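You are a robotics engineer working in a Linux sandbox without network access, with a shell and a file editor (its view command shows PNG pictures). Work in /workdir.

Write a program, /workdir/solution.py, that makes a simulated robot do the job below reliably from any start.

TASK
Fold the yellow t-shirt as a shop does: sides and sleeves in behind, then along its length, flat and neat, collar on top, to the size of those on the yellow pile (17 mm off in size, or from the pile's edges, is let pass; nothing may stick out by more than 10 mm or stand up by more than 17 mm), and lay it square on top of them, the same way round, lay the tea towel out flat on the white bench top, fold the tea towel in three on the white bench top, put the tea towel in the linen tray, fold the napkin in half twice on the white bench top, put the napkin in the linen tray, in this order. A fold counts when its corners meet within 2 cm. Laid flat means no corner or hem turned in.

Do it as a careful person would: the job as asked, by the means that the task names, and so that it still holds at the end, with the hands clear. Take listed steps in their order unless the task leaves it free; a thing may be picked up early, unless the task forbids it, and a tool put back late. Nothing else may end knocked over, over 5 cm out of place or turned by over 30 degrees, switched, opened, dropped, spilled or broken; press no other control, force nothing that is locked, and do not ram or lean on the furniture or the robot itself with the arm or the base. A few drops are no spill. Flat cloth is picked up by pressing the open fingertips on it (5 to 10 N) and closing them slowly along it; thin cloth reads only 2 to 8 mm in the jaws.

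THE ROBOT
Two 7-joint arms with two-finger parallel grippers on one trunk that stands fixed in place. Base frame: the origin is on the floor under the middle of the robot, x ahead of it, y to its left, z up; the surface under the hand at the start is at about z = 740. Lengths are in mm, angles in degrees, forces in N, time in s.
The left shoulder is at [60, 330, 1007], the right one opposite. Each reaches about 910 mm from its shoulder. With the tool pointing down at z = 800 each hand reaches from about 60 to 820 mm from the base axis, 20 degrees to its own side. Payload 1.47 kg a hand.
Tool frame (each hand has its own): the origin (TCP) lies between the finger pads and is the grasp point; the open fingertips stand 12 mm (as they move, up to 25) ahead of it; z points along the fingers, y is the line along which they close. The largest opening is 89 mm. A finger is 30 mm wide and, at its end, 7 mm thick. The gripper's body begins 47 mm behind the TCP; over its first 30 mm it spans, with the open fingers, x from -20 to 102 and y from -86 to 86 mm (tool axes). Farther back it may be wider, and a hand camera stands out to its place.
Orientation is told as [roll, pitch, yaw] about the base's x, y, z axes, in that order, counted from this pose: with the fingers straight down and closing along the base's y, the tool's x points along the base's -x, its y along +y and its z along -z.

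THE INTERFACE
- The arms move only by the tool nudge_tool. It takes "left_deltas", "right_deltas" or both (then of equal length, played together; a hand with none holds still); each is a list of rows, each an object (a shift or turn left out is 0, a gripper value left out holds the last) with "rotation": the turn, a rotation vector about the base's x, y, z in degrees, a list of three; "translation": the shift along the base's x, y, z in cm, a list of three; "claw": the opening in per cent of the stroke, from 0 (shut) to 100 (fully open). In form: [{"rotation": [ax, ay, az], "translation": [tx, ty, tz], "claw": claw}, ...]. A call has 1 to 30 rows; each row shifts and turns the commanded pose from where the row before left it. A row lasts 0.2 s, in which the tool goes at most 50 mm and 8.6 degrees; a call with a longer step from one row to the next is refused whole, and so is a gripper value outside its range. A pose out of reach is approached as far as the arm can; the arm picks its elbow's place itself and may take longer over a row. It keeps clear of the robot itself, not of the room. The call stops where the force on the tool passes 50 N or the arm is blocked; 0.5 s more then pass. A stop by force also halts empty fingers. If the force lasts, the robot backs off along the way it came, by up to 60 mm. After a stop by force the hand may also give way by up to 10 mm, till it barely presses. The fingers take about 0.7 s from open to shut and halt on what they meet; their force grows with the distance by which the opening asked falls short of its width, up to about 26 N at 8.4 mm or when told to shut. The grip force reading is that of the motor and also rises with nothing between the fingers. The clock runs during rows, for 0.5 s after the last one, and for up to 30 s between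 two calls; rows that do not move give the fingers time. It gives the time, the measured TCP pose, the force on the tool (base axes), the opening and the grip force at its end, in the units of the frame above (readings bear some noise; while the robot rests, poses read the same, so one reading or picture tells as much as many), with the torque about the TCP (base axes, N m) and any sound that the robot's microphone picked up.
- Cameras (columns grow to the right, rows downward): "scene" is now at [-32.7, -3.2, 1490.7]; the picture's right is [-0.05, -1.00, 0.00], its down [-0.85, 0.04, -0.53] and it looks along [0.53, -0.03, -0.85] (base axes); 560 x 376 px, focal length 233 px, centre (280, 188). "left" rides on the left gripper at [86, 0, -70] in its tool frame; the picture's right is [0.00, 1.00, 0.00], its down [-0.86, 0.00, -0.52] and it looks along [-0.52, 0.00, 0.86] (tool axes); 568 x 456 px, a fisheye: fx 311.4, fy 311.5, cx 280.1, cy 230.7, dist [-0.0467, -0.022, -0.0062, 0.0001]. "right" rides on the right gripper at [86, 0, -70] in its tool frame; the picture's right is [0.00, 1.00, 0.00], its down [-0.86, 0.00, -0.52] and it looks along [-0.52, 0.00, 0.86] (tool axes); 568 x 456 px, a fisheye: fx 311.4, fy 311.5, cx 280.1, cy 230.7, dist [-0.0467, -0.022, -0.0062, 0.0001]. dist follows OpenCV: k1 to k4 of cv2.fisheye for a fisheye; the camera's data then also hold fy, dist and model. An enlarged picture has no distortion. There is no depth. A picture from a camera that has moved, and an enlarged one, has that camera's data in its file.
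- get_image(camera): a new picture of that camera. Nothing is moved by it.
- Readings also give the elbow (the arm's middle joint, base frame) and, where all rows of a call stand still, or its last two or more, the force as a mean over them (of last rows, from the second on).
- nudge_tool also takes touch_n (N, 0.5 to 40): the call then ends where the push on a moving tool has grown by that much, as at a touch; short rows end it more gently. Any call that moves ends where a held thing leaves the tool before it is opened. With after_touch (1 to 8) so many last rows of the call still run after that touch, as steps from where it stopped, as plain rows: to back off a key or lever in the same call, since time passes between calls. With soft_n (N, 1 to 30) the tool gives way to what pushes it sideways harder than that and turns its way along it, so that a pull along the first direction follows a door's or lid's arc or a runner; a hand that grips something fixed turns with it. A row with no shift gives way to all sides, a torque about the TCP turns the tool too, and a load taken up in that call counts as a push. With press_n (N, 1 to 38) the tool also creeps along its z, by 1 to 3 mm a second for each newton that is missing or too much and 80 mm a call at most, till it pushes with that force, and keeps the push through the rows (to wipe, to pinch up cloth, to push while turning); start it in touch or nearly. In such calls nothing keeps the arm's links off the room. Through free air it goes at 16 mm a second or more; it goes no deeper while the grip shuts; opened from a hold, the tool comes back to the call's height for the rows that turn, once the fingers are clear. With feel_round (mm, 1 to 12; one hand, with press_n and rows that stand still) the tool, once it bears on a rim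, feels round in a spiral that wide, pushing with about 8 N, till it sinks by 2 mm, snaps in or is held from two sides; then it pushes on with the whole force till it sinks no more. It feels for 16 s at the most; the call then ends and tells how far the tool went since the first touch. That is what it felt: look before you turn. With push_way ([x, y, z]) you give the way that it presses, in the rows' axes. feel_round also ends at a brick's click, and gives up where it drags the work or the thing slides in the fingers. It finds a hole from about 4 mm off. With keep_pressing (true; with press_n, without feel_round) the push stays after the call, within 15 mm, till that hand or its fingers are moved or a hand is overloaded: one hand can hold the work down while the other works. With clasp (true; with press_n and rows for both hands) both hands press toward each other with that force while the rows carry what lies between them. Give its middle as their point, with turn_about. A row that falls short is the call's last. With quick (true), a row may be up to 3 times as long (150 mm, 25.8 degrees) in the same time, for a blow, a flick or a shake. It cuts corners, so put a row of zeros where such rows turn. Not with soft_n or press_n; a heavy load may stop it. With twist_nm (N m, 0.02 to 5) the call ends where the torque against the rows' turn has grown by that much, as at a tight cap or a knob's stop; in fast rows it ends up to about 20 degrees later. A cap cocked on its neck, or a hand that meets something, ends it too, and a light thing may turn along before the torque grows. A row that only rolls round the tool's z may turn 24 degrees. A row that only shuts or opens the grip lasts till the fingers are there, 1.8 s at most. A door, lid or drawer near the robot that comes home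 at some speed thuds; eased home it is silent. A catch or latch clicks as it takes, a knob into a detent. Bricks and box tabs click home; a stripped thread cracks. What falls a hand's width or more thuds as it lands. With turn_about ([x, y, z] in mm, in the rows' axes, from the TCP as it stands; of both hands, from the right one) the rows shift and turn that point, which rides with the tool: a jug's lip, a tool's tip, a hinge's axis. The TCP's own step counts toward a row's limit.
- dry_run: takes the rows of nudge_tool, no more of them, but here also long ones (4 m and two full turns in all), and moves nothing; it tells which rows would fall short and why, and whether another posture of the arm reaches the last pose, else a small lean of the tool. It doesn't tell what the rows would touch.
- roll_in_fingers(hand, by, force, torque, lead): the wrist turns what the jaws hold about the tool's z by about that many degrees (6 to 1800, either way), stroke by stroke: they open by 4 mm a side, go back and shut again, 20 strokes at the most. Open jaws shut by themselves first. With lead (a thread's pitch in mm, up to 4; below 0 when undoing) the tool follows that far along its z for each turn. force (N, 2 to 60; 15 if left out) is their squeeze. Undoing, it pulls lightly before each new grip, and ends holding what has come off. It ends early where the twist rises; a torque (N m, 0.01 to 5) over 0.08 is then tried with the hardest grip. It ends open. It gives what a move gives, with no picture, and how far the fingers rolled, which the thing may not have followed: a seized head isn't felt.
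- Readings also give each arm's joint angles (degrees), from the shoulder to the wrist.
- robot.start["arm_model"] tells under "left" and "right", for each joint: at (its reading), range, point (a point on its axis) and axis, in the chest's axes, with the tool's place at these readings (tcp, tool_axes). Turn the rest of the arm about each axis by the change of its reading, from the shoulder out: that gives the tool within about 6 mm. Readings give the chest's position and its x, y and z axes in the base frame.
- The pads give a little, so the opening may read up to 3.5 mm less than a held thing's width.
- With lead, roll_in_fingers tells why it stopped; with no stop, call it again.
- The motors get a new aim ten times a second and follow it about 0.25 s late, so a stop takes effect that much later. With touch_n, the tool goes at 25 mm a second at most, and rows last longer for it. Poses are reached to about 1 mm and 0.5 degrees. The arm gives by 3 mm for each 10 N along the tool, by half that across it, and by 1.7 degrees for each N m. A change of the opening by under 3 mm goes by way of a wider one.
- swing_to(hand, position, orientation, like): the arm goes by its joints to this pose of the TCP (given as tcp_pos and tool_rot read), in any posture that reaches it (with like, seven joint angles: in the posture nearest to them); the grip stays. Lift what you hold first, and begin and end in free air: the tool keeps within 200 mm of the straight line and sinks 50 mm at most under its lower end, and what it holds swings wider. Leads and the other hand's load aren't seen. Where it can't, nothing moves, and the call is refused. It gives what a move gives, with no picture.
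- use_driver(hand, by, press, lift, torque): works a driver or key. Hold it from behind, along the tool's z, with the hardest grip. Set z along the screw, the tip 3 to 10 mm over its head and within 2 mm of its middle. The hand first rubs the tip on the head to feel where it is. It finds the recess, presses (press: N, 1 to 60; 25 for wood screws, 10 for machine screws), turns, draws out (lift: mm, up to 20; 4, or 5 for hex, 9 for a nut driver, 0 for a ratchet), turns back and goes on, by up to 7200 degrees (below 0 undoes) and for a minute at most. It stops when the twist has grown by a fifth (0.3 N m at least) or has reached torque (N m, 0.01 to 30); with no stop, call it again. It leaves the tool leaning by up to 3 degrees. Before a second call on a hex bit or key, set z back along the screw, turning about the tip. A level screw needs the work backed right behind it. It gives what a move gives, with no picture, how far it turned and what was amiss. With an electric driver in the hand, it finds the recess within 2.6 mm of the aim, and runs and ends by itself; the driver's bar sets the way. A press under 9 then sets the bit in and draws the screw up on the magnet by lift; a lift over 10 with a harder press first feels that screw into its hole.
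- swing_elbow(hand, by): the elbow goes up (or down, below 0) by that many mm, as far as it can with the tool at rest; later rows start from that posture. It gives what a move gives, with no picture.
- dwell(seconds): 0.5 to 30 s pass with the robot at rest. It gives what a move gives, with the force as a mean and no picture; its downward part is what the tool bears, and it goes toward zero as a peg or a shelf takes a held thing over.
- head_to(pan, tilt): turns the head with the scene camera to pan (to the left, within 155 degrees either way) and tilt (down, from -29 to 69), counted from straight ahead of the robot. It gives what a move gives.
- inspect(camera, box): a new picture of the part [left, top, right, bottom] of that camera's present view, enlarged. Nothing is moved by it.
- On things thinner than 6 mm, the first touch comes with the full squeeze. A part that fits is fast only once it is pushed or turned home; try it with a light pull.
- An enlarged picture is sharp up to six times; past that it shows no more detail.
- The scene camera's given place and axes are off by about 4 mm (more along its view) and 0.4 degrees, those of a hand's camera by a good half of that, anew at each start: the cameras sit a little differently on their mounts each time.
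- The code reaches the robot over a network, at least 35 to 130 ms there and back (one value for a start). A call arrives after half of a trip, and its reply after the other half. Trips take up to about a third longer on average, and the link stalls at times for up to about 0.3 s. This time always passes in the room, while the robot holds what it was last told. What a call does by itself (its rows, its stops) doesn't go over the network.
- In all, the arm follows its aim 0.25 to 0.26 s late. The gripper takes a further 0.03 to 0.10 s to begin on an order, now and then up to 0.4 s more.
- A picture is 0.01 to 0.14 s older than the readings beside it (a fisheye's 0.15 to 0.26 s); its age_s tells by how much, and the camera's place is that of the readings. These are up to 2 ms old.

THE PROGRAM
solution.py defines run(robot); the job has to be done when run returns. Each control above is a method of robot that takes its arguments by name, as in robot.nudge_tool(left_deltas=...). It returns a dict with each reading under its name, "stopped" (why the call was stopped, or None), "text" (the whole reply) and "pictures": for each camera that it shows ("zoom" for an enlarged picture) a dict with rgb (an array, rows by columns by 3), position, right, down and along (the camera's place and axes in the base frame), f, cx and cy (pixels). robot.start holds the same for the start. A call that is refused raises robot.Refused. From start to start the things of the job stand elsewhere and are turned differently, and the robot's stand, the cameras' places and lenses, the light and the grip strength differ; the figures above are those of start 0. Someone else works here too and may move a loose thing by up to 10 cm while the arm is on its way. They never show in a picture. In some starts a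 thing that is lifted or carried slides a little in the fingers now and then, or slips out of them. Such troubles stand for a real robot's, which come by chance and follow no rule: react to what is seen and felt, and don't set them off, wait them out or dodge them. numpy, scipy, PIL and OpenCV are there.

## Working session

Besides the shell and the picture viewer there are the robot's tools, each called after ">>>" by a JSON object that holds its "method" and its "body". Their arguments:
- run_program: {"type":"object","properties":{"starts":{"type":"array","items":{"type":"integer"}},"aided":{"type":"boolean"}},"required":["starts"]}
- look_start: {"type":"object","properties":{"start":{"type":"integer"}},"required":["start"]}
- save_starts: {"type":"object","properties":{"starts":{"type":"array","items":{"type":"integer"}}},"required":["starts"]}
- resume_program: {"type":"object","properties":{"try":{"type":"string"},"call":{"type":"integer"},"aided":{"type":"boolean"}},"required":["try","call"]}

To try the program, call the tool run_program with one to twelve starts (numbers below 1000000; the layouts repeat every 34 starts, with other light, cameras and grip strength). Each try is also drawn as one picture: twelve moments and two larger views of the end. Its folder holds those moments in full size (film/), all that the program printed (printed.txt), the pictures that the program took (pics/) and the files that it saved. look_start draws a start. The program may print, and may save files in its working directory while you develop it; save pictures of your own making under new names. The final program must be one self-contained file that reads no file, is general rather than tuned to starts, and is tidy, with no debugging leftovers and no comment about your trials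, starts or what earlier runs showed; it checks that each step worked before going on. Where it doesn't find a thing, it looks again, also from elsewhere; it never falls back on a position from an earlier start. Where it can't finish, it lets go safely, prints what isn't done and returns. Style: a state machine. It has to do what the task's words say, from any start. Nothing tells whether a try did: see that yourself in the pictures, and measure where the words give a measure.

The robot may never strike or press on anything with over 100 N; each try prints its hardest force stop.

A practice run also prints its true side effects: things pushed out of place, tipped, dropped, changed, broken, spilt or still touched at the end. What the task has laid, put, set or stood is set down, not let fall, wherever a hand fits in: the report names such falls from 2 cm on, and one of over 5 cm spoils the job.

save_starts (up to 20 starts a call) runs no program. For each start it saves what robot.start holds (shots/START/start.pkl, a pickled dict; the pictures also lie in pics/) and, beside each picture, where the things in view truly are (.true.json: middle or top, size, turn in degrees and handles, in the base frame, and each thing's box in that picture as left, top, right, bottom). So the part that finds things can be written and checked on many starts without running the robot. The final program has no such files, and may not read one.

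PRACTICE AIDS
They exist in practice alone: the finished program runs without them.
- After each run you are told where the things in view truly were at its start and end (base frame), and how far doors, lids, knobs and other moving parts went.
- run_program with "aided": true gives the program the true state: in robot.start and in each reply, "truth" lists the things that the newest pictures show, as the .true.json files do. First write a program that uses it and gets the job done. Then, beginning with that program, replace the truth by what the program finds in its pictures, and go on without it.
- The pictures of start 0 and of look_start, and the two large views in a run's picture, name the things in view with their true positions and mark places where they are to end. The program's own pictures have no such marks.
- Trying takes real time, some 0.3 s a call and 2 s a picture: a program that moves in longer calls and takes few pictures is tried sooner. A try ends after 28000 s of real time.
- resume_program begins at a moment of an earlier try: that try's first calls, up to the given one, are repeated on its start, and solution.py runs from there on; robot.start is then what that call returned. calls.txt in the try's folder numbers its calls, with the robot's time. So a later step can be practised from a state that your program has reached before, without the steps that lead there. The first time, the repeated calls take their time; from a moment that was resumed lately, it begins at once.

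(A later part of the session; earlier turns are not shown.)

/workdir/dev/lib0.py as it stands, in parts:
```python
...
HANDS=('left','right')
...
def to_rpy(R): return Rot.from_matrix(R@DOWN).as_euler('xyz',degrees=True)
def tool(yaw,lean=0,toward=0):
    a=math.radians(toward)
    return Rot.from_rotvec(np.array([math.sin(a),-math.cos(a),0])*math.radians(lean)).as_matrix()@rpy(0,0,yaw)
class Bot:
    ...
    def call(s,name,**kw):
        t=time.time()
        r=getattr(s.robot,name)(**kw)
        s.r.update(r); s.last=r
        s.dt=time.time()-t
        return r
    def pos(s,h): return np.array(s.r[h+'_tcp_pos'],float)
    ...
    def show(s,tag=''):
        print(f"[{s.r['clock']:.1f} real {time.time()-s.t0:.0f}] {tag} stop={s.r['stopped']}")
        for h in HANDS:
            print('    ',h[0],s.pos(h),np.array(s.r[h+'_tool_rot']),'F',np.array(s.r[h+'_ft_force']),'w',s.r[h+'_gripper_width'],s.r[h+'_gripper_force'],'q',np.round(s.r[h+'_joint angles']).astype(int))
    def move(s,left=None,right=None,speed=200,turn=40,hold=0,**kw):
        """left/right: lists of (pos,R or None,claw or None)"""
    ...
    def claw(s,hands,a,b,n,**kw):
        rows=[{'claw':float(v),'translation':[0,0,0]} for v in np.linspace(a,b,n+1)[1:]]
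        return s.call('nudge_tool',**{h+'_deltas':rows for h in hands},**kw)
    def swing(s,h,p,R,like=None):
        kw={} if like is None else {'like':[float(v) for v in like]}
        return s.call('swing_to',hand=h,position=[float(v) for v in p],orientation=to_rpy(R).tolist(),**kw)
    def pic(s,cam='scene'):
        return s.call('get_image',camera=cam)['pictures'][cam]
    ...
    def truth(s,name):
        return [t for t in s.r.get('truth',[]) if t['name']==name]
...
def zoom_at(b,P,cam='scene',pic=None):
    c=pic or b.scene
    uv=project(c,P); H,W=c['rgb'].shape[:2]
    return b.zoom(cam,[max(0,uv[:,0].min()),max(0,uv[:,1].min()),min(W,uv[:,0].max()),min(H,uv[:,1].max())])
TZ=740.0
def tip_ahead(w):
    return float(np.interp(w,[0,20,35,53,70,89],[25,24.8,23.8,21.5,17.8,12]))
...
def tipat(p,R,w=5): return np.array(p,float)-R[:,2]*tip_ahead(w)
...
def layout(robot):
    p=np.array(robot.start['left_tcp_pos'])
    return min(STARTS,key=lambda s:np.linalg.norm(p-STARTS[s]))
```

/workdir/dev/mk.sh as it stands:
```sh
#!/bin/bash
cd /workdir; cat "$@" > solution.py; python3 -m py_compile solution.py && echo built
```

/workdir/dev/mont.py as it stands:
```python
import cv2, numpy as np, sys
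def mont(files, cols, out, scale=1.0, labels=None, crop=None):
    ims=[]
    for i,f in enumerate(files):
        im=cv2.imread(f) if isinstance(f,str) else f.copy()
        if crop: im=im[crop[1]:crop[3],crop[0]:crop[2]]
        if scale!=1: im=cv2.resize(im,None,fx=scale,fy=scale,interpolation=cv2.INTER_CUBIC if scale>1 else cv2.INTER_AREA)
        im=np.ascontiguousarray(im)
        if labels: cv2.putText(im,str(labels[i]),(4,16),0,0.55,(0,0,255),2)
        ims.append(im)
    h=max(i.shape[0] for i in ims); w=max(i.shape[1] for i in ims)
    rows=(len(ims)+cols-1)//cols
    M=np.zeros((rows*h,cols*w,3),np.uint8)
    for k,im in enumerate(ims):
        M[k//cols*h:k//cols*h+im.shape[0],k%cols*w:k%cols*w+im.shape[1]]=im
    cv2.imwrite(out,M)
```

>>> {"method": "run_program", "body": {"starts": [3,5,8,15], "aided": true}}

```text
start 3: the program ran to its end; ended at 58 s after 28 calls; force stops 0; side effects: none; picture: runs/004_start3/film.png
truly, at the start (base frame, mm): yellow t-shirt middle [456.0, 20.0, 742.0], its own corners (two of the hem, then the upper outer ends) [[224.0, 187.0, 742.0], [225.0, -146.0, 742.0], [571.0, -232.0, 743.0], [571.0, 273.0, 743.0]], the middle of its top edge [659.0, 20.0, 742.0], 100% lying open; tea towel middle [357.0, 383.0, 758.0], its own corners [[300.0, 450.0, 741.0], [387.0, 518.0, 752.0], [407.0, 267.0, 741.0], [280.0, 255.0, 741.0]], 28% lying open; white bench top top [565.0, 20.0, 740.0], turned 90.0 degrees; tray top [746.0, 478.0, 745.0], turned 84.0 degrees; napkin middle [367.0, -411.0, 740.0], its own corners [[239.0, -269.0, 740.0], [226.0, -539.0, 740.0], [495.0, -552.0, 740.0], [509.0, -283.0, 740.0]], 100% lying open; folded yellow t-shirt middle [645.0, -354.0, 771.0], turned -90.0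 degrees; folded yellow t-shirt middle [651.0, -348.0, 750.0], turned -93.0 degrees
truly, at the end (base frame, mm): yellow t-shirt middle [460.0, 46.0, 747.0], its own corners (two of the hem, then the upper outer ends) [[230.0, 119.0, 742.0], [239.0, -14.0, 742.0], [568.0, 47.0, 748.0], [556.0, 47.0, 741.0]], the middle of its top edge [658.0, 41.0, 742.0], 59% lying open; tea towel middle [357.0, 383.0, 758.0], its own corners [[300.0, 450.0, 741.0], [387.0, 518.0, 752.0], [407.0, 267.0, 741.0], [280.0, 255.0, 741.0]], 28% lying open; white bench top top [565.0, 20.0, 740.0], turned 90.0 degrees; tray top [746.0, 478.0, 745.0], turned 84.0 degrees; napkin middle [367.0, -411.0, 740.0], its own corners [[239.0, -269.0, 740.0], [226.0, -539.0, 740.0], [495.0, -552.0, 740.0], [509.0, -283.0, 740.0]], 100% lying open; folded yellow t-shirt middle [645.0, -354.0, 771.0], turned -90.0 degrees; folded yellow t-shirt middle [651.0, -348.0, 750.0], turned -93.0 degrees
7.2 5.3 q [-67 -35 130 121  41  42  37]
[21.9 real 214] top stop=None
     l [597.4  -9.9 934.7] [  -0.2   -0.4 -180. ] F [-1.5  0.  -0.5] w 5.7 5.6 q [ 17  37  23  73 -14  73  40]
     r [266.4 -14.3 935.5] [   0.4   -0.3 -180. ] F [0.9 0.1 0.2] w 3.2 28.0 q [ -3 -27  55 137  25  63  36]
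[24.9 real 264] down stop=None
     l [598.9 153.3 774.7] [   0.4    0.  -179.9] F [ 0.4 -0.7  0.3] w 5.7 5.1 q [  1  35  18 105 -15  43  28]
     r [270.9 153.5 775.5] [ -0.2  -0.2 179.9] F [0.3 0.3 1.1] w 3.2 28.0 q [-69 -39 132 113  40  47  39]
[32.6 real 313] parked stop=None
     l [ 400.9  564.1 1048.6] [ -0.1   0.1 180. ] F [ 0.  -0.3 -0.1] w 26.0 0.1 q [-31 -13  -3 117  -1  76 -34]
     r [ 400.7 -564.5 1048.5] [  -0.1    0.  -180. ] F [-0.2 -0.2  0.6] w 26.3 0.0 q [-109   70  123  111  -58  111   14]
{'name': 'yellow t-shirt', 'centre': [459.0, 46.0, 745.0], 'corners': [[228.0, 169.0, 746.0], [230.0, -95.0, 742.0], [578.0, -177.0, 742.0], [646.0, 164.0, 757.0]], 'top_z': 762.0, 'own_corners': [[225.0, 123.0, 742.0], [230.0, -95.0, 742.0], [578.0, -177.0, 742.0], [557.0, 52.0, 741.0]], 'lies_open': 0.81, 'neck': [659.0, 77.0, 742.0]}
[44.7 real 433] pinched stop=None
     l [276.3 -26.4 767.4] [  0.2   0.  179.9] F [2.  1.3 8.3] w 7.4 7.1 q [-63 -23 124 138  36  33  32]
     r [603.  -23.  767.4] [   0.1    0.5 -179.9] F [-0.6  0.   5.8] w 5.9 5.9 q [-15  73  72  84 -71  75  63]
[47.5 real 480] top stop=None
     l [276.5 122.7 933.6] [ -0.1  -0.3 179.9] F [-0.4  0.   0.3] w 6.1 4.8 q [  0 -41  39 150  27  67  20]
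     r [602.3 113.7 928. ] [   0.1   -0.1 -179.8] F [0.6 0.2 0.8] w 5.4 3.3 q [ 30  71  68  21 -63 100  49]
[50.6 real 522] down stop=None
     l [273.3 -33.9 775.6] [  -0.2    0.2 -180. ] F [ 1.2 -0.8  0.4] w 6.1 4.0 q [-64 -21 125 138  31  34  37]
     r [605.5 -37.9 774.8] [ -0.3  -0.2 180. ] F [-0.1  0.1  0. ] w 5.4 3.6 q [-17  70  70  85 -66  73  61]
[57.5 real 558] parked stop=None
     l [ 395.5  564.2 1049.1] [  0.2  -0.3 179.9] F [ 0.1 -0.7 -0.5] w 26.4 0.0 q [-112   68  123  112  -55  109   13]
     r [ 397.7 -564.1 1051.8] [  -0.1    0.2 -179.9] F [ 0.2  0.9 -0.3] w 26.2 0.0 q [-111   68  123  112  -55  109   13]
{'name': 'yellow t-shirt', 'centre': [460.0, 46.0, 747.0], 'corners': [[232.0, 155.0, 743.0], [235.0, -59.0, 760.0], [652.0, -46.0, 755.0], [638.0, 148.0, 752.0]], 'top_z': 765.0, 'own_corners': [[230.0, 119.0, 742.0], [239.0, -14.0, 742.0], [568.0, 47.0, 748.0], [556.0, 47.0, 741.0]], 'lies_open': 0.59, 'neck': [658.0, 41.0, 742.0]}

start 5: the program ran to its end; ended at 65 s after 28 calls; force stops 0; side effects: none; picture: runs/004_start5/film.png
truly, at the start (base frame, mm): yellow t-shirt middle [456.0, 20.0, 742.0], its own corners (two of the hem, then the upper outer ends) [[224.0, 187.0, 742.0], [225.0, -146.0, 742.0], [571.0, -232.0, 743.0], [571.0, 273.0, 743.0]], the middle of its top edge [659.0, 20.0, 742.0], 100% lying open; tea towel middle [357.0, 383.0, 758.0], its own corners [[300.0, 450.0, 741.0], [387.0, 518.0, 752.0], [407.0, 267.0, 741.0], [280.0, 255.0, 741.0]], 28% lying open; white bench top top [565.0, 20.0, 740.0], turned 90.0 degrees; tray top [640.0, 499.0, 745.0], turned 96.0 degrees; napkin middle [375.0, -413.0, 740.0], its own corners [[243.0, -275.0, 740.0], [238.0, -545.0, 740.0], [508.0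, -550.0, 740.0], [513.0, -280.0, 740.0]], 100% lying open; linen tray middle [640.0, 499.0, 755.0], turned 96.0 degrees; folded yellow t-shirt middle [794.0, -233.0, 771.0], turned -95.0 degrees
truly, at the end (base frame, mm): yellow t-shirt middle [459.0, 49.0, 747.0], its own corners (two of the hem, then the upper outer ends) [[228.0, 116.0, 742.0], [233.0, -14.0, 742.0], [581.0, 61.0, 749.0], [554.0, 49.0, 741.0]], the middle of its top edge [658.0, 50.0, 742.0], 63% lying open; tea towel middle [357.0, 383.0, 758.0], its own corners [[300.0, 450.0, 741.0], [387.0, 518.0, 752.0], [407.0, 267.0, 741.0], [280.0, 255.0, 741.0]], 28% lying open; white bench top top [565.0, 20.0, 740.0], turned 90.0 degrees; tray top [640.0, 499.0, 745.0], turned 96.0 degrees; napkin middle [375.0, -413.0, 740.0], its own corners [[243.0, -275.0, 740.0], [238.0, -545.0, 740.0], [508.0, -550.0, 740.0], [513.0, -280.0, 740.0]], 100% lying open; linen tray middle [640.0, 499.0, 755.0], turned 96.0 degrees
.0 q [-67 -35 130 121  40  42  37]
[24.0 real 224] top stop=None
     l [598.  -10.7 934.4] [ -0.2  -0.3 179.8] F [ 0.3 -0.1 -0.1] w 4.5 28.0 q [ 16  38  25  72 -16  74  40]
     r [268.5 -12.8 936.4] [   0.3   -0.4 -179.9] F [-0.2 -0.2 -0.7] w 4.5 3.4 q [ -4 -27  55 136  25  63  36]
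[27.6 real 285] down stop=None
     l [599.6 166.5 777.5] [  30.    -0.1 -179.7] F [ 0.5 -0.3  0.3] w 4.0 27.8 q [-20  36  31 111  21  35 -11]
     r [269.  166.1 777.6] [ 29.7   0.2 179.9] F [-0.8  0.7  0. ] w 4.5 3.5 q [-80 -61 133  73  26  88  54]
[37.2 real 329] parked stop=None
     l [ 401.2  558.  1049.6] [  0.   -0.2 179.9] F [ 0.  -0.7 -0.6] w 25.8 0.0 q [  1 -16 -31 117  -8  77 -27]
     r [ 400.2 -560.8 1049.1] [  -0.2    0.  -180. ] F [-0.5 -0.1 -0.6] w 26.3 0.1 q [-110   68  123  112  -56  109   14]
{'name': 'yellow t-shirt', 'centre': [460.0, 48.0, 744.0], 'corners': [[229.0, 171.0, 754.0], [232.0, -97.0, 742.0], [581.0, -175.0, 742.0], [642.0, 170.0, 747.0]], 'top_z': 762.0, 'own_corners': [[226.0, 121.0, 742.0], [232.0, -97.0, 742.0], [581.0, -175.0, 742.0], [554.0, 53.0, 741.0]], 'lies_open': 0.81, 'neck': [660.0, 79.0, 742.0]}
[49.7 real 447] pinched stop=None
     l [277.8 -29.9 767.2] [   0.2    0.1 -179.8] F [-0.5 -0.7  7.3] w 4.7 4.4 q [ 31  14  26 139 -14  28  69]
     r [609.1 -28.5 767.2] [ -0.6   0.2 179.8] F [-1.2 -0.2  7.5] w 4.9 7.1 q [-15  71  69  83 -68  72  61]
[53.1 real 475] top stop=None
     l [275.8 122.9 932.9] [   0.    -0.1 -179.8] F [ 0.3  0.1 -0.4] w 4.6 3.6 q [ 26 -34  17 152  11  61  35]
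     r [604.8 110.4 926.4] [   0.3   -0.2 -179.7] F [-0.6 -0.5 -0.7] w 4.9 6.3 q [ 29  71  63  22 -58  99  48]
[57.2 real 510] down stop=None
     l [276.1 -51.3 777.6] [-30.   -0.3 179.8] F [ 0.   0.6 -0.4] w 4.6 3.2 q [ 40  35  31 106 -28  75  85]
     r [607.3 -50.7 778.1] [ -29.9    0.2 -180. ] F [ 0.1 -0.5  0.8] w 4.9 6.5 q [-37  75  72 100 -57  46  47]
[64.2 real 549] parked stop=None
     l [ 399.8  560.4 1049.8] [  0.1   0.  179.9] F [ 0.1 -0.7  0. ] w 26.5 0.0 q [ -3 -15 -27 117  -7  76 -28]
     r [ 399.  -558.7 1050.6] [  -0.1    0.1 -179.9] F [ 0.2  0.1 -0.4] w 26.7 0.1 q [-115   62  121  113  -51  104   10]
{'name': 'yellow t-shirt', 'centre': [459.0, 49.0, 747.0], 'corners': [[230.0, 158.0, 753.0], [234.0, -59.0, 749.0], [638.0, -64.0, 749.0], [640.0, 157.0, 749.0]], 'top_z': 763.0, 'own_corners': [[228.0, 116.0, 742.0], [233.0, -14.0, 742.0], [581.0, 61.0, 749.0], [554.0, 49.0, 741.0]], 'lies_open': 0.63, 'neck': [658.0, 50.0, 742.0]}

start 8: the program ran to its end; ended at 54 s after 28 calls; force stops 0; side effects: none; picture: runs/004_start8/film.png
truly, at the start (base frame, mm): yellow t-shirt middle [456.0, 20.0, 742.0], its own corners (two of the hem, then the upper outer ends) [[225.0, 187.0, 742.0], [225.0, -146.0, 742.0], [571.0, -232.0, 743.0], [571.0, 272.0, 743.0]], the middle of its top edge [659.0, 20.0, 742.0], 100% lying open; tea towel middle [357.0, 383.0, 758.0], its own corners [[300.0, 450.0, 741.0], [388.0, 518.0, 752.0], [407.0, 267.0, 741.0], [280.0, 255.0, 741.0]], 28% lying open; white bench top top [565.0, 20.0, 740.0], turned 90.0 degrees; tray top [697.0, 553.0, 745.0], turned 104.0 degrees; napkin middle [368.0, -408.0, 740.0], its own corners [[250.0, -258.0, 740.0], [218.0, -526.0, 740.0], [486.0, -558.0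, 740.0], [518.0, -290.0, 740.0]], 100% lying open; folded yellow t-shirt middle [650.0, -355.0, 771.0], turned -87.0 degrees; folded yellow t-shirt middle [656.0, -348.0, 750.0], turned -89.0 degrees
truly, at the end (base frame, mm): yellow t-shirt middle [452.0, 52.0, 747.0], its own corners (two of the hem, then the upper outer ends) [[224.0, 109.0, 742.0], [223.0, 0.0, 741.0], [566.0, 47.0, 745.0], [563.0, 27.0, 741.0]], the middle of its top edge [648.0, 51.0, 742.0], 57% lying open; tea towel middle [357.0, 383.0, 758.0], its own corners [[300.0, 450.0, 741.0], [388.0, 518.0, 752.0], [407.0, 267.0, 741.0], [280.0, 255.0, 741.0]], 28% lying open; white bench top top [565.0, 20.0, 740.0], turned 90.0 degrees; tray top [697.0, 553.0, 745.0], turned 104.0 degrees; napkin middle [368.0, -408.0, 740.0], its own corners [[250.0, -258.0, 740.0], [218.0, -526.0, 740.0], [486.0, -558.0, 740.0], [518.0, -290.0, 740.0]], 100% lying open; folded yellow t-shirt middle [650.0, -355.0, 771.0], turned -87.0 degrees; linen tray middle [697.0, 553.0, 755.0], turned 104.0 degrees; folded yellow t-shirt middle [656.0, -348.0, 750.0], turned -89.0 degrees
0 26.4 q [-68 -35 131 120  40  42  38]
[18.5 real 163] top stop=None
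     l [600.6 -11.9 934.7] [  0.4  -0.1 179.8] F [-1.3  0.  -0.5] w 3.5 28.4 q [ 16  38  24  72 -15  73  40]
     r [270.5 -12.7 935.1] [   0.2    0.1 -179.9] F [ 0.1  0.  -0.7] w 3.4 26.8 q [ -3 -26  55 137  24  62  36]
[21.9 real 283] down stop=None
     l [595.6 168.7 779.1] [  29.7    0.  -179.9] F [-0.2 -0.1  0.6] w 3.5 28.1 q [-11  33  21 111  30  38 -17]
     r [266.7 167.7 780.4] [  30.1   -0.1 -179.9] F [ 0.6  0.2 -0.7] w 3.4 25.6 q [-80 -61 133  72  26  89  54]
[31.2 real 337] parked stop=None
     l [ 399.2  555.4 1049.1] [  -0.2    0.1 -180. ] F [-0.8  0.6 -0.1] w 26.5 0.1 q [ -2 -16 -28 118  -8  76 -27]
     r [ 400.5 -560.9 1050.6] [   0.     0.3 -179.9] F [-0.9 -0.1 -0.3] w 26.9 0.0 q [-110   69  123  112  -56  110   14]
{'name': 'yellow t-shirt', 'centre': [454.0, 44.0, 745.0], 'corners': [[227.0, 167.0, 747.0], [221.0, -93.0, 742.0], [568.0, -182.0, 742.0], [639.0, 170.0, 748.0]], 'top_z': 761.0, 'own_corners': [[225.0, 110.0, 742.0], [221.0, -93.0, 742.0], [568.0, -182.0, 742.0], [562.0, 32.0, 741.0]], 'lies_open': 0.8, 'neck': [655.0, 71.0, 742.0]}
[38.8 real 393] pinched stop=None
     l [270.2 -23.4 767. ] [  0.1   0.  179.9] F [0.4 1.3 5.8] w 3.9 28.0 q [ 27  14  30 141 -15  28  70]
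     r [595.  -23.5 767.1] [  -0.1    0.  -180. ] F [0.4 1.8 7.1] w 3.8 28.2 q [-16  71  71  86 -69  73  63]
[41.6 real 453] top stop=None
     l [266.9 126.2 932.3] [  0.   -0.2 179.9] F [ 0.8 -0.2  0.6] w 3.9 28.3 q [ 24 -36  19 153  13  62  33]
     r [594.3 123.  930.1] [  0.1  -0.1 179.7] F [-0.4 -0.3 -1. ] w 3.8 27.8 q [ 30  71  66  23 -61  99  51]
[45.5 real 545] down stop=None
     l [264.4 -48.1 779.8] [ -30.     0.2 -179.7] F [0.6 0.4 0.2] w 3.6 27.4 q [ 37  35  35 108 -29  76  88]
     r [596.2 -46.5 780. ] [ -29.8    0.1 -179.7] F [-1.1  0.5 -0.3] w 3.8 27.8 q [-37  74  72 102 -57  45  48]
[53.7 real 572] parked stop=None
     l [ 394.8  562.5 1048. ] [ -0.2   0.1 179.8] F [-0.2  0.3 -0.7] w 26.5 0.0 q [ -8 -15 -24 118  -6  76 -29]
     r [ 402.4 -558.8 1050.9] [  0.    0.  179.9] F [ 0.7 -0.6 -0.4] w 26.1 0.0 q [-114   62  120  112  -51  104   11]
{'name': 'yellow t-shirt', 'centre': [452.0, 52.0, 747.0], 'corners': [[226.0, 156.0, 742.0], [225.0, -52.0, 752.0], [638.0, -49.0, 746.0], [632.0, 157.0, 749.0]], 'top_z': 764.0, 'own_corners': [[224.0, 109.0, 742.0], [223.0, 0.0, 741.0], [566.0, 47.0, 745.0], [563.0, 27.0, 741.0]], 'lies_open': 0.57, 'neck': [648.0, 51.0, 742.0]}

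start 15: the program ran to its end; ended at 56 s after 28 calls; force stops 0; side effects: none; picture: runs/004_start15/film.png
truly, at the start (base frame, mm): yellow t-shirt middle [456.0, 20.0, 742.0], its own corners (two of the hem, then the upper outer ends) [[225.0, 187.0, 742.0], [225.0, -146.0, 742.0], [571.0, -232.0, 743.0], [571.0, 272.0, 743.0]], the middle of its top edge [659.0, 20.0, 742.0], 100% lying open; tea towel middle [357.0, 383.0, 758.0], its own corners [[300.0, 450.0, 741.0], [388.0, 518.0, 752.0], [407.0, 267.0, 741.0], [280.0, 255.0, 741.0]], 28% lying open; white bench top top [565.0, 20.0, 740.0], turned 90.0 degrees; tray top [649.0, 594.0, 745.0], turned -178.0 degrees; napkin middle [399.0, -421.0, 740.0], its own corners [[250.0, -301.0, 740.0], [279.0, -570.0, 740.0], [548.0, -541.0, 740.0], [519.0, -272.0, 740.0]], 100% lying open; linen tray middle [649.0, 594.0, 755.0], turned -178.0 degrees
truly, at the end (base frame, mm): yellow t-shirt middle [453.0, 51.0, 747.0], its own corners (two of the hem, then the upper outer ends) [[228.0, 106.0, 742.0], [226.0, -5.0, 741.0], [548.0, 57.0, 745.0], [560.0, 33.0, 741.0]], the middle of its top edge [646.0, 41.0, 742.0], 60% lying open; tea towel middle [357.0, 383.0, 758.0], its own corners [[300.0, 450.0, 741.0], [388.0, 518.0, 752.0], [407.0, 267.0, 741.0], [280.0, 255.0, 741.0]], 28% lying open; white bench top top [565.0, 20.0, 740.0], turned 90.0 degrees; tray top [649.0, 594.0, 745.0], turned -178.0 degrees; napkin middle [399.0, -421.0, 740.0], its own corners [[250.0, -301.0, 740.0], [279.0, -570.0, 740.0], [548.0, -541.0, 740.0], [519.0, -272.0, 740.0]], 100% lying open; linen tray middle [649.0, 594.0, 755.0], turned -178.0 degrees
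9 q [ 18  35  46 118 -38  42  89]
[18.7 real 164] top stop=None
     l [564.3 -13.2 935.2] [ -0.2  -0.1 179.9] F [0.3 0.2 1. ] w 3.2 21.0 q [ 14  32  27  82 -15  70  43]
     r [296.  -13.7 935.7] [   0.4   -0.4 -180. ] F [1.  0.8 0.2] w 3.6 26.9 q [ -8 -23  57 134  22  61  36]
[21.6 real 266] down stop=None
     l [563.7 161.6 778.2] [  15.4    0.3 -180. ] F [-0.4 -0.3  0.9] w 3.2 20.7 q [-16  30  32 119   0  32  12]
     r [293.8 160.7 777.3] [  15.    -0.2 -179.9] F [ 0.2 -0.1 -0.3] w 3.6 26.8 q [ 31  49  47  92 -41  72  91]
[28.8 real 304] parked stop=None
     l [ 401.5  560.9 1048.9] [  0.   -0.2 179.9] F [0.6 0.  0.1] w 26.2 0.0 q [-34 -13   0 117   0  76 -34]
     r [ 398.6 -558.8 1049.4] [  -0.3   -0.3 -179.9] F [ 0.2  0.2 -1.5] w 26.8 0.1 q [-110   69  123  112  -56  110   14]
{'name': 'yellow t-shirt', 'centre': [455.0, 43.0, 744.0], 'corners': [[228.0, 165.0, 743.0], [223.0, -96.0, 742.0], [569.0, -184.0, 742.0], [635.0, 172.0, 741.0]], 'top_z': 764.0, 'own_corners': [[229.0, 105.0, 742.0], [223.0, -96.0, 742.0], [569.0, -184.0, 742.0], [557.0, 36.0, 741.0]], 'lies_open': 0.82, 'neck': [655.0, 66.0, 742.0]}
[41.1 real 430] pinched stop=None
     l [293.5 -29.1 767.2] [   0.1    0.2 -179.7] F [ 1.2 -0.2  6.5] w 4.5 8.2 q [-65 -26 124 136  38  35  30]
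     r [563.3 -25.5 767.1] [  -0.4    0.4 -179.9] F [1.2 1.  5.9] w 3.6 27.1 q [-20  68  71  95 -69  70  68]
[43.8 real 470] top stop=None
     l [291.8 124.  933. ] [  0.1  -0.4 179.7] F [-0.4  0.   0.4] w 4.5 7.8 q [ -4 -39  41 149  27  66  18]
     r [563.  120.3 930. ] [  0.4  -0.3 179.5] F [-0.3  0.2 -1. ] w 3.6 27.0 q [ 14  64  72  51 -59  94  62]
[47.7 real 535] down stop=None
     l [292.3 -43.2 776.1] [ -15.     0.  -179.9] F [0.4 0.1 0.1] w 4.5 7.1 q [-66 -35 125 121  26  54  42]
     r [562.5 -43.3 778.7] [ -14.9    0.1 -179.7] F [ 0.3 -0.6  0.5] w 3.6 27.4 q [-34  72  76 104 -68  59  63]
[56.0 real 567] parked stop=None
     l [ 400.3  559.8 1052. ] [  -0.3    0.  -180. ] F [-0.3 -0.3 -0.7] w 26.3 0.1 q [-110   68  123  112  -56  109   14]
     r [ 399.  -557.5 1047.8] [  -0.1    0.  -180. ] F [-0.2  0.  -0.2] w 26.5 0.1 q [-110   69  123  112  -56  110   15]
{'name': 'yellow t-shirt', 'centre': [453.0, 51.0, 747.0], 'corners': [[226.0, 152.0, 742.0], [229.0, -58.0, 752.0], [638.0, -49.0, 748.0], [630.0, 157.0, 746.0]], 'top_z': 765.0, 'own_corners': [[228.0, 106.0, 742.0], [226.0, -5.0, 741.0], [548.0, 57.0, 745.0], [560.0, 33.0, 741.0]], 'lies_open': 0.6, 'neck': [646.0, 41.0, 742.0]}
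```

```bash
cd /workdir; cat > dev/v.py <<'E'
# v.py cols scale kinds[:lo:hi] rundir-globs...   (kinds e.g. zoom,left)
import sys,glob,os; sys.path.insert(0,'/workdir/dev')
from mont import mont
cols=int(sys.argv[1]); sc=float(sys.argv[2]); spec=sys.argv[3].split(':'); kinds=spec[0].split(',')
F=[];L=[]
for r in sys.argv[4:]:
    a=r.split('_')
    for d in sorted(glob.glob(f'/workdir/runs/{int(a[0]):03d}_start'+(a[1] if len(a)>1 else '*')),key=lambda d:int(d.split('start')[1].split('_')[0])):
        fs=[f for f in sorted(glob.glob(d+'/pics/*.png'),key=lambda f:int(os.path.basename(f).split('_')[0])) if os.path.basename(f)[:-4].split('_')[1] in kinds and int(os.path.basename(f).split('_')[0])>0]
        if len(spec)==2: fs=[fs[int(i)] for i in spec[1].split(',') if -len(fs)<=int(i)<len(fs)]
        elif len(spec)==3: fs=fs[int(spec[1]) if spec[1] else None:int(spec[2]) if spec[2] else None]
        for f in fs: F.append(f); L.append(d.split('start')[1]+':'+os.path.basename(f).split('_')[0])
mont(F,cols,'/workdir/view/a.png',scale=sc,labels=L); print(len(F))
E
python3 dev/v.py 4 0.8 zoom 4; cp view/a.png view/b.png; python3 dev/v.py 4 0.7 left,right 4_3 4_8
```

```text
8
8
```

View /workdir/view/b.png

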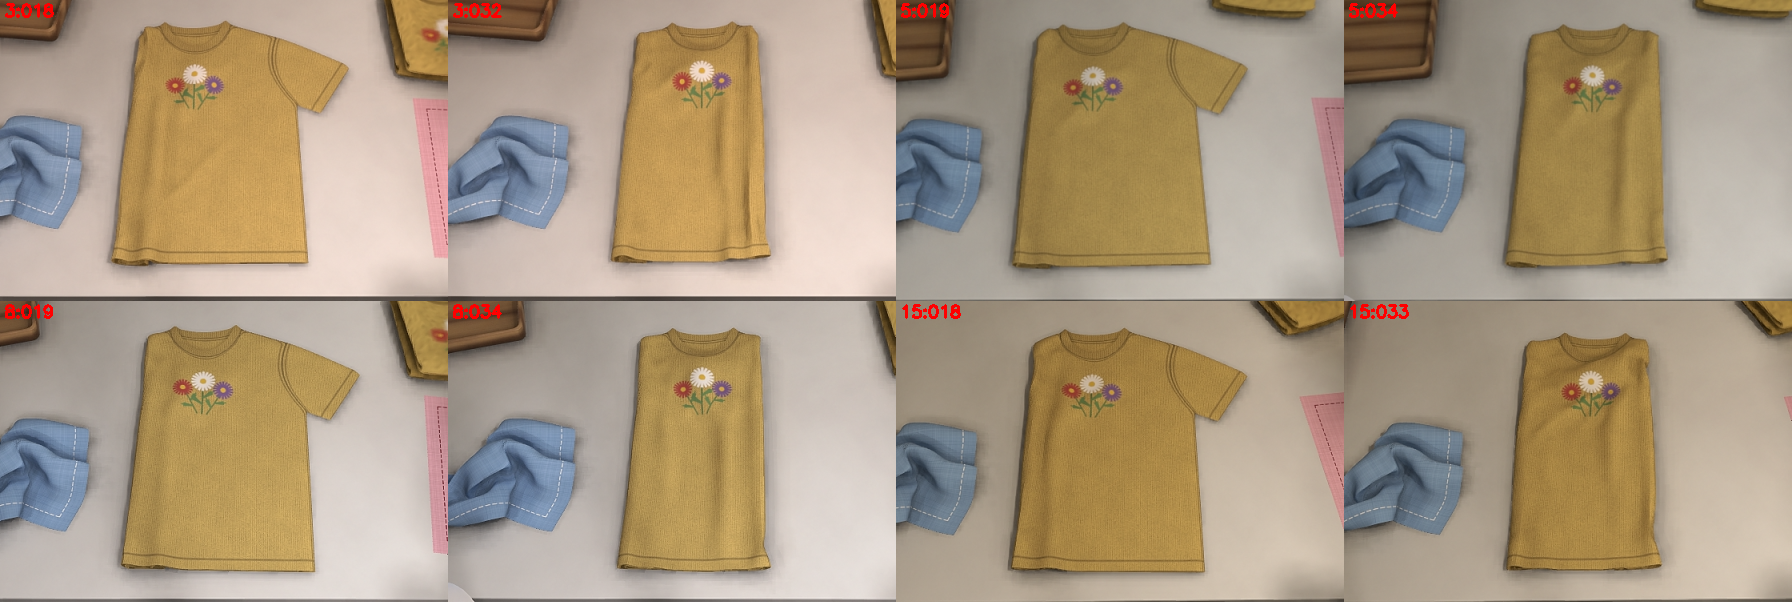

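View /workdir/view/a.png

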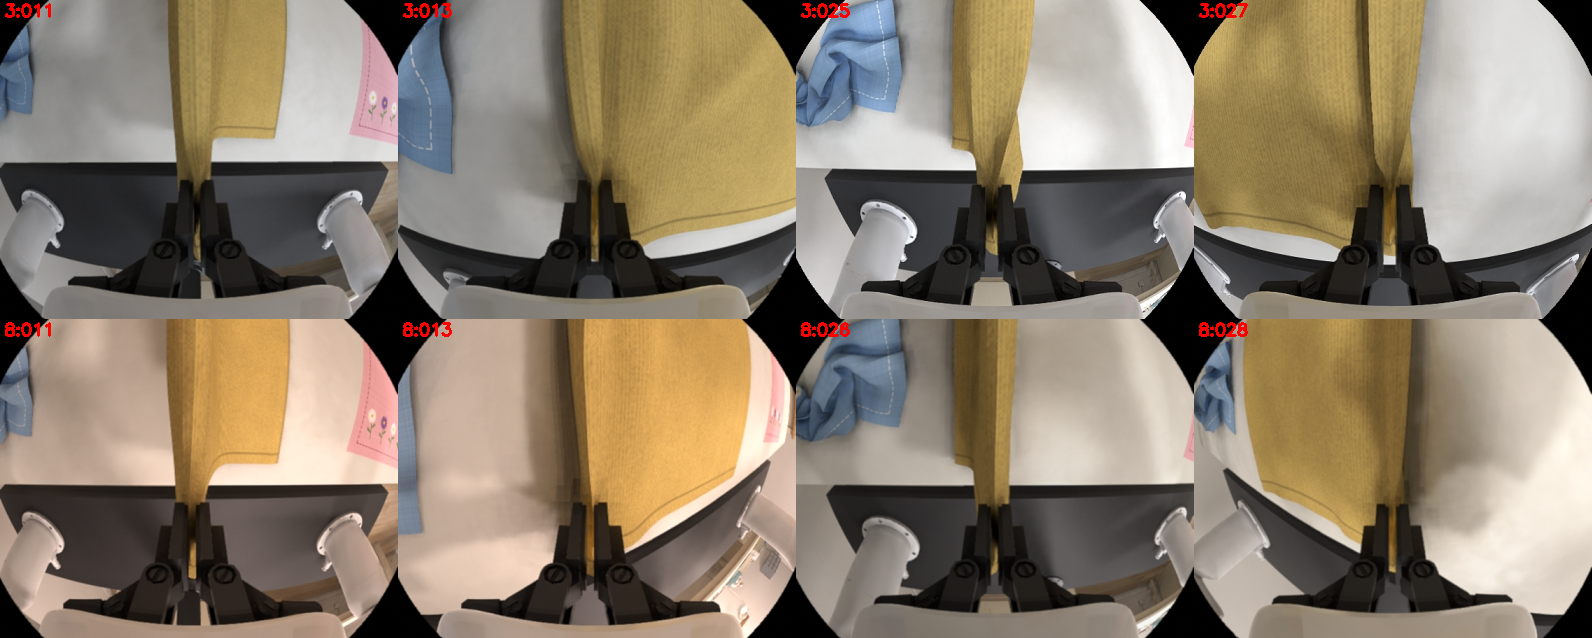

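```bash
cd /workdir; cat >> dev/lib0.py <<'E'
_LOG=open('log.txt','w') if __name__!='lib0' else None
_print=print
def print(*a):
    _print(*a,file=_LOG,flush=True)
SIDE={'left':1,'right':-1}
def like(h,p,R):
    s=SIDE[h]; w=np.array(p)-R[:,2]*150
    az=math.degrees(math.atan2(w[1]-330*s,w[0]-60)); yaw=to_rpy(R)[2]
    return [-s*az,20,0,100,0,60,(s*(yaw-az))%360-180]
def go(b,h,p,R):
    r=b.swing(h,p,R,like=like(h,p,R))
    if r['stopped']: b.show('swing stopped')
def park(b,hands=HANDS):
    for h in hands: go(b,h,[500,SIDE[h]*480,1030],tool(180))
def begin(b):
    park(b)
    b.call('head_to',pan=0,tilt=58)
    b.scene=b.pic()
def pinch(b,pts,opening,thick=4,force=7,steps=3,hover=70,z0=TZ,swing=True,clear=6):
    pct=opening/.89
    zc=z0+thick+tip_ahead(opening)
    if swing:
        for h,(xy,R) in pts.items(): go(b,h,[*xy,zc+hover+30],R)
    else: b.move(**{h:([*xy,zc+hover],R,pct) for h,(xy,R) in pts.items()},speed=240)
    b.move(**{h:([*xy,zc+clear],R,pct) for h,(xy,R) in pts.items()},speed=150)
    rows=[{'translation':[0,0,0]}]*(3+clear//4)+[{'claw':float(v),'translation':[0,0,-.002]} for v in np.linspace(pct,0,steps+1)[1:]]+[{'translation':[0,0,0]}]
    b.call('nudge_tool',**{h+'_deltas':rows for h in pts},press_n=force)
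    b.show('pinched')
def tr(b,name,pic=True):
    if pic: b.pic()
    t=b.truth(name)[0]; print({k:v for k,v in t.items() if k!='box'}); return t
def lookat(b,x,y,dx=250,dy=300):
    return zoom_at(b,[[x-dx,y+dy,740],[x-dx,y-dy,740],[x+dx,y+dy,760],[x+dx,y-dy,760]])
def dirv(a): return np.array([math.cos(math.radians(a)),math.sin(math.radians(a))])
def tuck(b,pts,out,yaws,op,up,down,thick=4,release=True,cam=None,**kw):
    """pts hand->xy on fold line; out: azimuth of outward direction"""
    pinch(b,{h:(p,tool(yaws[h])) for h,p in pts.items()},op,thick=thick,**kw)
    o=dirv(out)
    def W(L): return {h:[(tipat([*(np.array(p)+o*u),TZ+z],tool(yaws[h],l,out+180)),tool(yaws[h],l,out+180)) for u,z,l in L] for h,p in pts.items()}
    b.move(**W(up),speed=150); b.show('top')
    if cam: b.pic(cam)
    b.move(**W(down),speed=120); b.show('down')
    if release:
        u,z,l=down[-1]
        b.move(**{h:(None,None,35) for h in pts},hold=2)
        b.move(**W([(u+25,z+25,l),(u+30,z+130,0)]),speed=200)
E
cat > dev/e3.py <<'E'
def sides(b,V):
    t=tr(b,'yellow t-shirt',0); c=np.array(t['own_corners']); xh=c[:2,0].mean(); y0=c[:2,1].mean()
    l=V['lean']; w=V['w']; Y={'left':180,'right':180}
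    tuck(b,{'right':(xh+35,y0+w),'left':(xh+385,y0+w)},90,Y,V['op'],[(-30,60,0),(-140,180,0)],[(10,28,l),(25,8+l*.2,l)])
    park(b); lookat(b,xh+225,y0)
    t=tr(b,'yellow t-shirt'); c=np.array(t['own_corners']); y0=c[1,1]+166.5; xh=c[1,0]
    tuck(b,{'left':(xh+35,y0-w),'right':(xh+385,y0-w)},-90,Y,V['op'],[(-25,60,0),(-70,130,0),(-145,168,0)],[(-100,140,0),(-45,85,l/2),(-8,25,l),(10,8+l*.2,l)])
    park(b); lookat(b,xh+225,y0)
    t=tr(b,'yellow t-shirt'); c=np.array(t['corners']); 
    return np.array(t['own_corners'])[:2,0].mean(),c[:,1].mean()
def pile(b):
    P=[t for t in b.truth('folded yellow t-shirt')]; t=max(P,key=lambda t:t['centre'][2]); return np.array(t['centre'][:2]),t['yaw']+90
def layon(b,pc,pa,yaw0):
    d=dirv(pa)
    def W(L): return [(tipat([*(pc+d*u),782+z],tool(yaw0+pa,l,pa)),tool(yaw0+pa,l,pa)) for u,z,l in L]
    b.move(right=W([(135,250,20)]),speed=150); b.show('over pile'); b.pic('left')
    b.move(right=W([(125,205,20),(10,100,30),(-70,35,40),(-90,22,40)]),speed=100); b.show('laid'); b.pic('left'); b.pic('right')
    b.move(right=(None,None,45),hold=2)
    b.move(right=W([(-125,45,40),(-135,140,20)]),speed=120)
def shirt(b,V):
    pc,pa=pile(b)
    xh,yc=sides(b,V)
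    def side(): go(b,'left',[450,330,900],tool(-90,50,-90))
    if V['mode']=='one':
        side()
        pinch(b,{'right':((xh+214,yc),tool(90))},V['op3'],thick=4,clear=14)
        b.move(right=([xh+214,yc,1030],),speed=120); b.show('hang'); b.pic('left'); b.pic()
        layon(b,pc,pa,90)
    else:
        tuck(b,{'left':(xh+214,yc+68),'right':(xh+214,yc-68)},180,{'left':-90,'right':90},V['op3'],[(-25,60,0),(-90,150,0),(-190,215,0)],[(-110,160,0),(-50,95,10),(-8,35,25),(10,22,25)],thick=8,cam='scene',clear=14)
        park(b); lookat(b,xh+330,yc,150,180); t=tr(b,'yellow t-shirt'); c=np.array(t['corners']); m=c.mean(0); x0=np.sort(c[:,0])[:2].mean()
        side()
        if V['mode']=='two_centre':
            pinch(b,{'right':(m[:2],tool(180))},80,thick=12,clear=20)
            b.move(right=([m[0],m[1],950],),speed=100); b.show('hang'); b.pic('left'); b.pic()
            b.move(right=[([*pc,950],tool(180+pa)),([*pc,782+25+12],)],speed=100); b.show('laid'); b.pic('left')
            b.claw(['right'],10,90,3); b.move(right=([*pc,950],),speed=100)
        else:
            pinch(b,{'right':((x0+25,m[1]),tool(90))},85,thick=10,clear=25)
            b.pic('left'); b.pic('right')
            b.move(right=[([x0+60,m[1],880],),([x0+180,m[1],1030],)],speed=120); b.show('hang'); b.pic('left'); b.pic()
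            layon(b,pc,pa,90)
    b.pic('left')
    park(b,['left']); go(b,'right',[400,-620,1050],tool(180)); lookat(b,*pc,150,150); tr(b,'yellow t-shirt')
def away(b):
    t=tr(b,'yellow t-shirt',0); c=t['centre']
    pinch(b,{'right':((c[0]+20,c[1]),tool(180))},40,steps=2)
    b.move(right=[([c[0],c[1],1050],),([800,c[1]-60,1000],tool(180,40,0)),([860,c[1]-60,830],)],speed=240); b.move(right=(None,None,60),hold=2)
    b.move(right=([600,c[1]-160,1000],tool(180)),speed=240)
def towel(b,V):
    t=tr(b,'tea towel',0); D,C,B,A=np.array(t['own_corners'])[:,:2]
    away(b)
    if V['mode']=='corner':
        pinch(b,{'right':(A+[16,18],tool(225))},36,thick=1)
        b.move(right=[([A[0]+30,A[1]+40,900],),([400,200,1100],),([380,60,1300],tool(200))],speed=200); b.show('hang'); b.pic('right'); tr(b,'tea towel')
        b.move(right=[([400,200,1200],),([400,-180,810],),([400,-260,775],)],speed=200); b.move(right=(None,None,50),hold=2); b.move(right=([400,-280,900],))
    else:
        pinch(b,{'right':(A+[16,18],tool(225)),'left':(C+[-12,-16],tool(225))},36,thick=1,clear=14)
        b.move(right=[([A[0]+30,A[1]-50,900],),([450,-190,1080],tool(180))],left=[([C[0],C[1]-60,900],),([450,230,1080],tool(180))],speed=200); b.show('hang'); tr(b,'tea towel')
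        b.move(right=([450,-250,1080],),left=([450,290,1080],),touch_n=2.5); b.show('stretch'); tr(b,'tea towel')
        yl,yr=b.pos('left')[1]-5,b.pos('right')[1]+5
        b.move(right=[([600,yr,1030],),([370,yr,800],),([330,yr,775],)],left=[([600,yl,1030],),([370,yl,800],),([330,yl,775],)],speed=150)
        b.move(right=(None,None,50),left=(None,None,50),hold=2); b.move(right=([330,yr,900],),left=([330,yl,900],))
    park(b); lookat(b,420,20,230,380); tr(b,'tea towel')
def napkin(b,V):
    t=tr(b,'napkin',0); c=np.array(t['own_corners'])[:,:2]; m=c.mean(0); e=c[3]-c[0]; a=math.degrees(math.atan2(e[1],e[0]))
    away(b)
    g=np.array([430.,0])
    if V['mode']=='press':
        go(b,'right',[*(m+dirv(a+90)*70),850],tool(90+a)); b.move(right=([*(m+dirv(a+90)*70),758],None,100))
        b.claw(['right'],100,100,5,press_n=4)
        z=b.pos('right')[2]
        b.move(right=([g[0],g[1]+70,z],tool(90)),speed=100,press_n=4); b.show('slid')
        b.move(right=([g[0],g[1]+70,880],))
    else:
        pinch(b,{'right':(m+dirv(a+90)*112,tool(90+a))},30,thick=1)
        b.move(right=[([*(m+dirv(a+90)*130),775],),([g[0],g[1]+112,772],tool(90))],speed=120); b.move(right=(None,None,40),hold=2); b.move(right=([g[0],g[1]+112,880],))
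    park(b,['right']); lookat(b,*g,180,220); t=tr(b,'napkin'); c=np.array(t['own_corners'])[:,:2]; m=c.mean(0); e=c[3]-c[0]; a=math.degrees(math.atan2(e[1],e[0]))
    n=dirv(a+90)
    tuck(b,{'left':m+n*110,'right':m-n*110},a+180,{'left':a-90,'right':a+90},V['op'],[(-20,50,0),(-110,135,0)],[(0,22,20),(20,9,20)],thick=1,cam='scene')
    park(b); lookat(b,*g,180,220); t=tr(b,'napkin'); c=np.array(t['corners'])[:,:2]; m=c.mean(0)
    tuck(b,{'left':m},a+90,{'left':a+180},V['op'],[(-20,50,0),(-110,135,0)],[(0,22,20),(20,11,20)],thick=2,cam='scene')
    park(b,['left']); lookat(b,*g,180,220); t=tr(b,'napkin'); c=np.array(t['corners'])[:,:2]; m=c.mean(0)
    pinch(b,{'left':(m,tool(a+180+V['turn']))},V['op2'],thick=4,clear=12)
    b.move(left=([*m,900],),speed=120); b.pic('left'); b.pic()
    b.move(left=[([m[0],m[1]-80,900],),([m[0],m[1]-80,772],)],speed=120); b.claw(['left'],10,V['op2']/.89+5,2); b.move(left=([m[0],m[1]-80,900],))
    park(b,['left']); lookat(b,*g,180,220); tr(b,'napkin')
def run(robot):
    b=Bot(robot); L=layout(robot); print('layout',L)
    f,V={0:(shirt,dict(op=32,lean=30,w=88,mode='one',op3=50)),
       3:(shirt,dict(op=32,lean=15,w=88,mode='one',op3=80)),
       8:(shirt,dict(op=32,lean=30,w=88,mode='two_centre',op3=60)),
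       29:(shirt,dict(op=36,lean=30,w=88,mode='two_edge',op3=75)),
       1:(towel,dict(mode='corner')),
       11:(towel,dict(mode='diag')),
       17:(napkin,dict(mode='press',op=30,op2=50,turn=0)),
       24:(napkin,dict(mode='pinch',op=36,op2=60,turn=90)),
       }[L]
    begin(b); f(b,V); b.show('end')
E
dev/mk.sh dev/lib0.py dev/e3.py
```

```text
built
```

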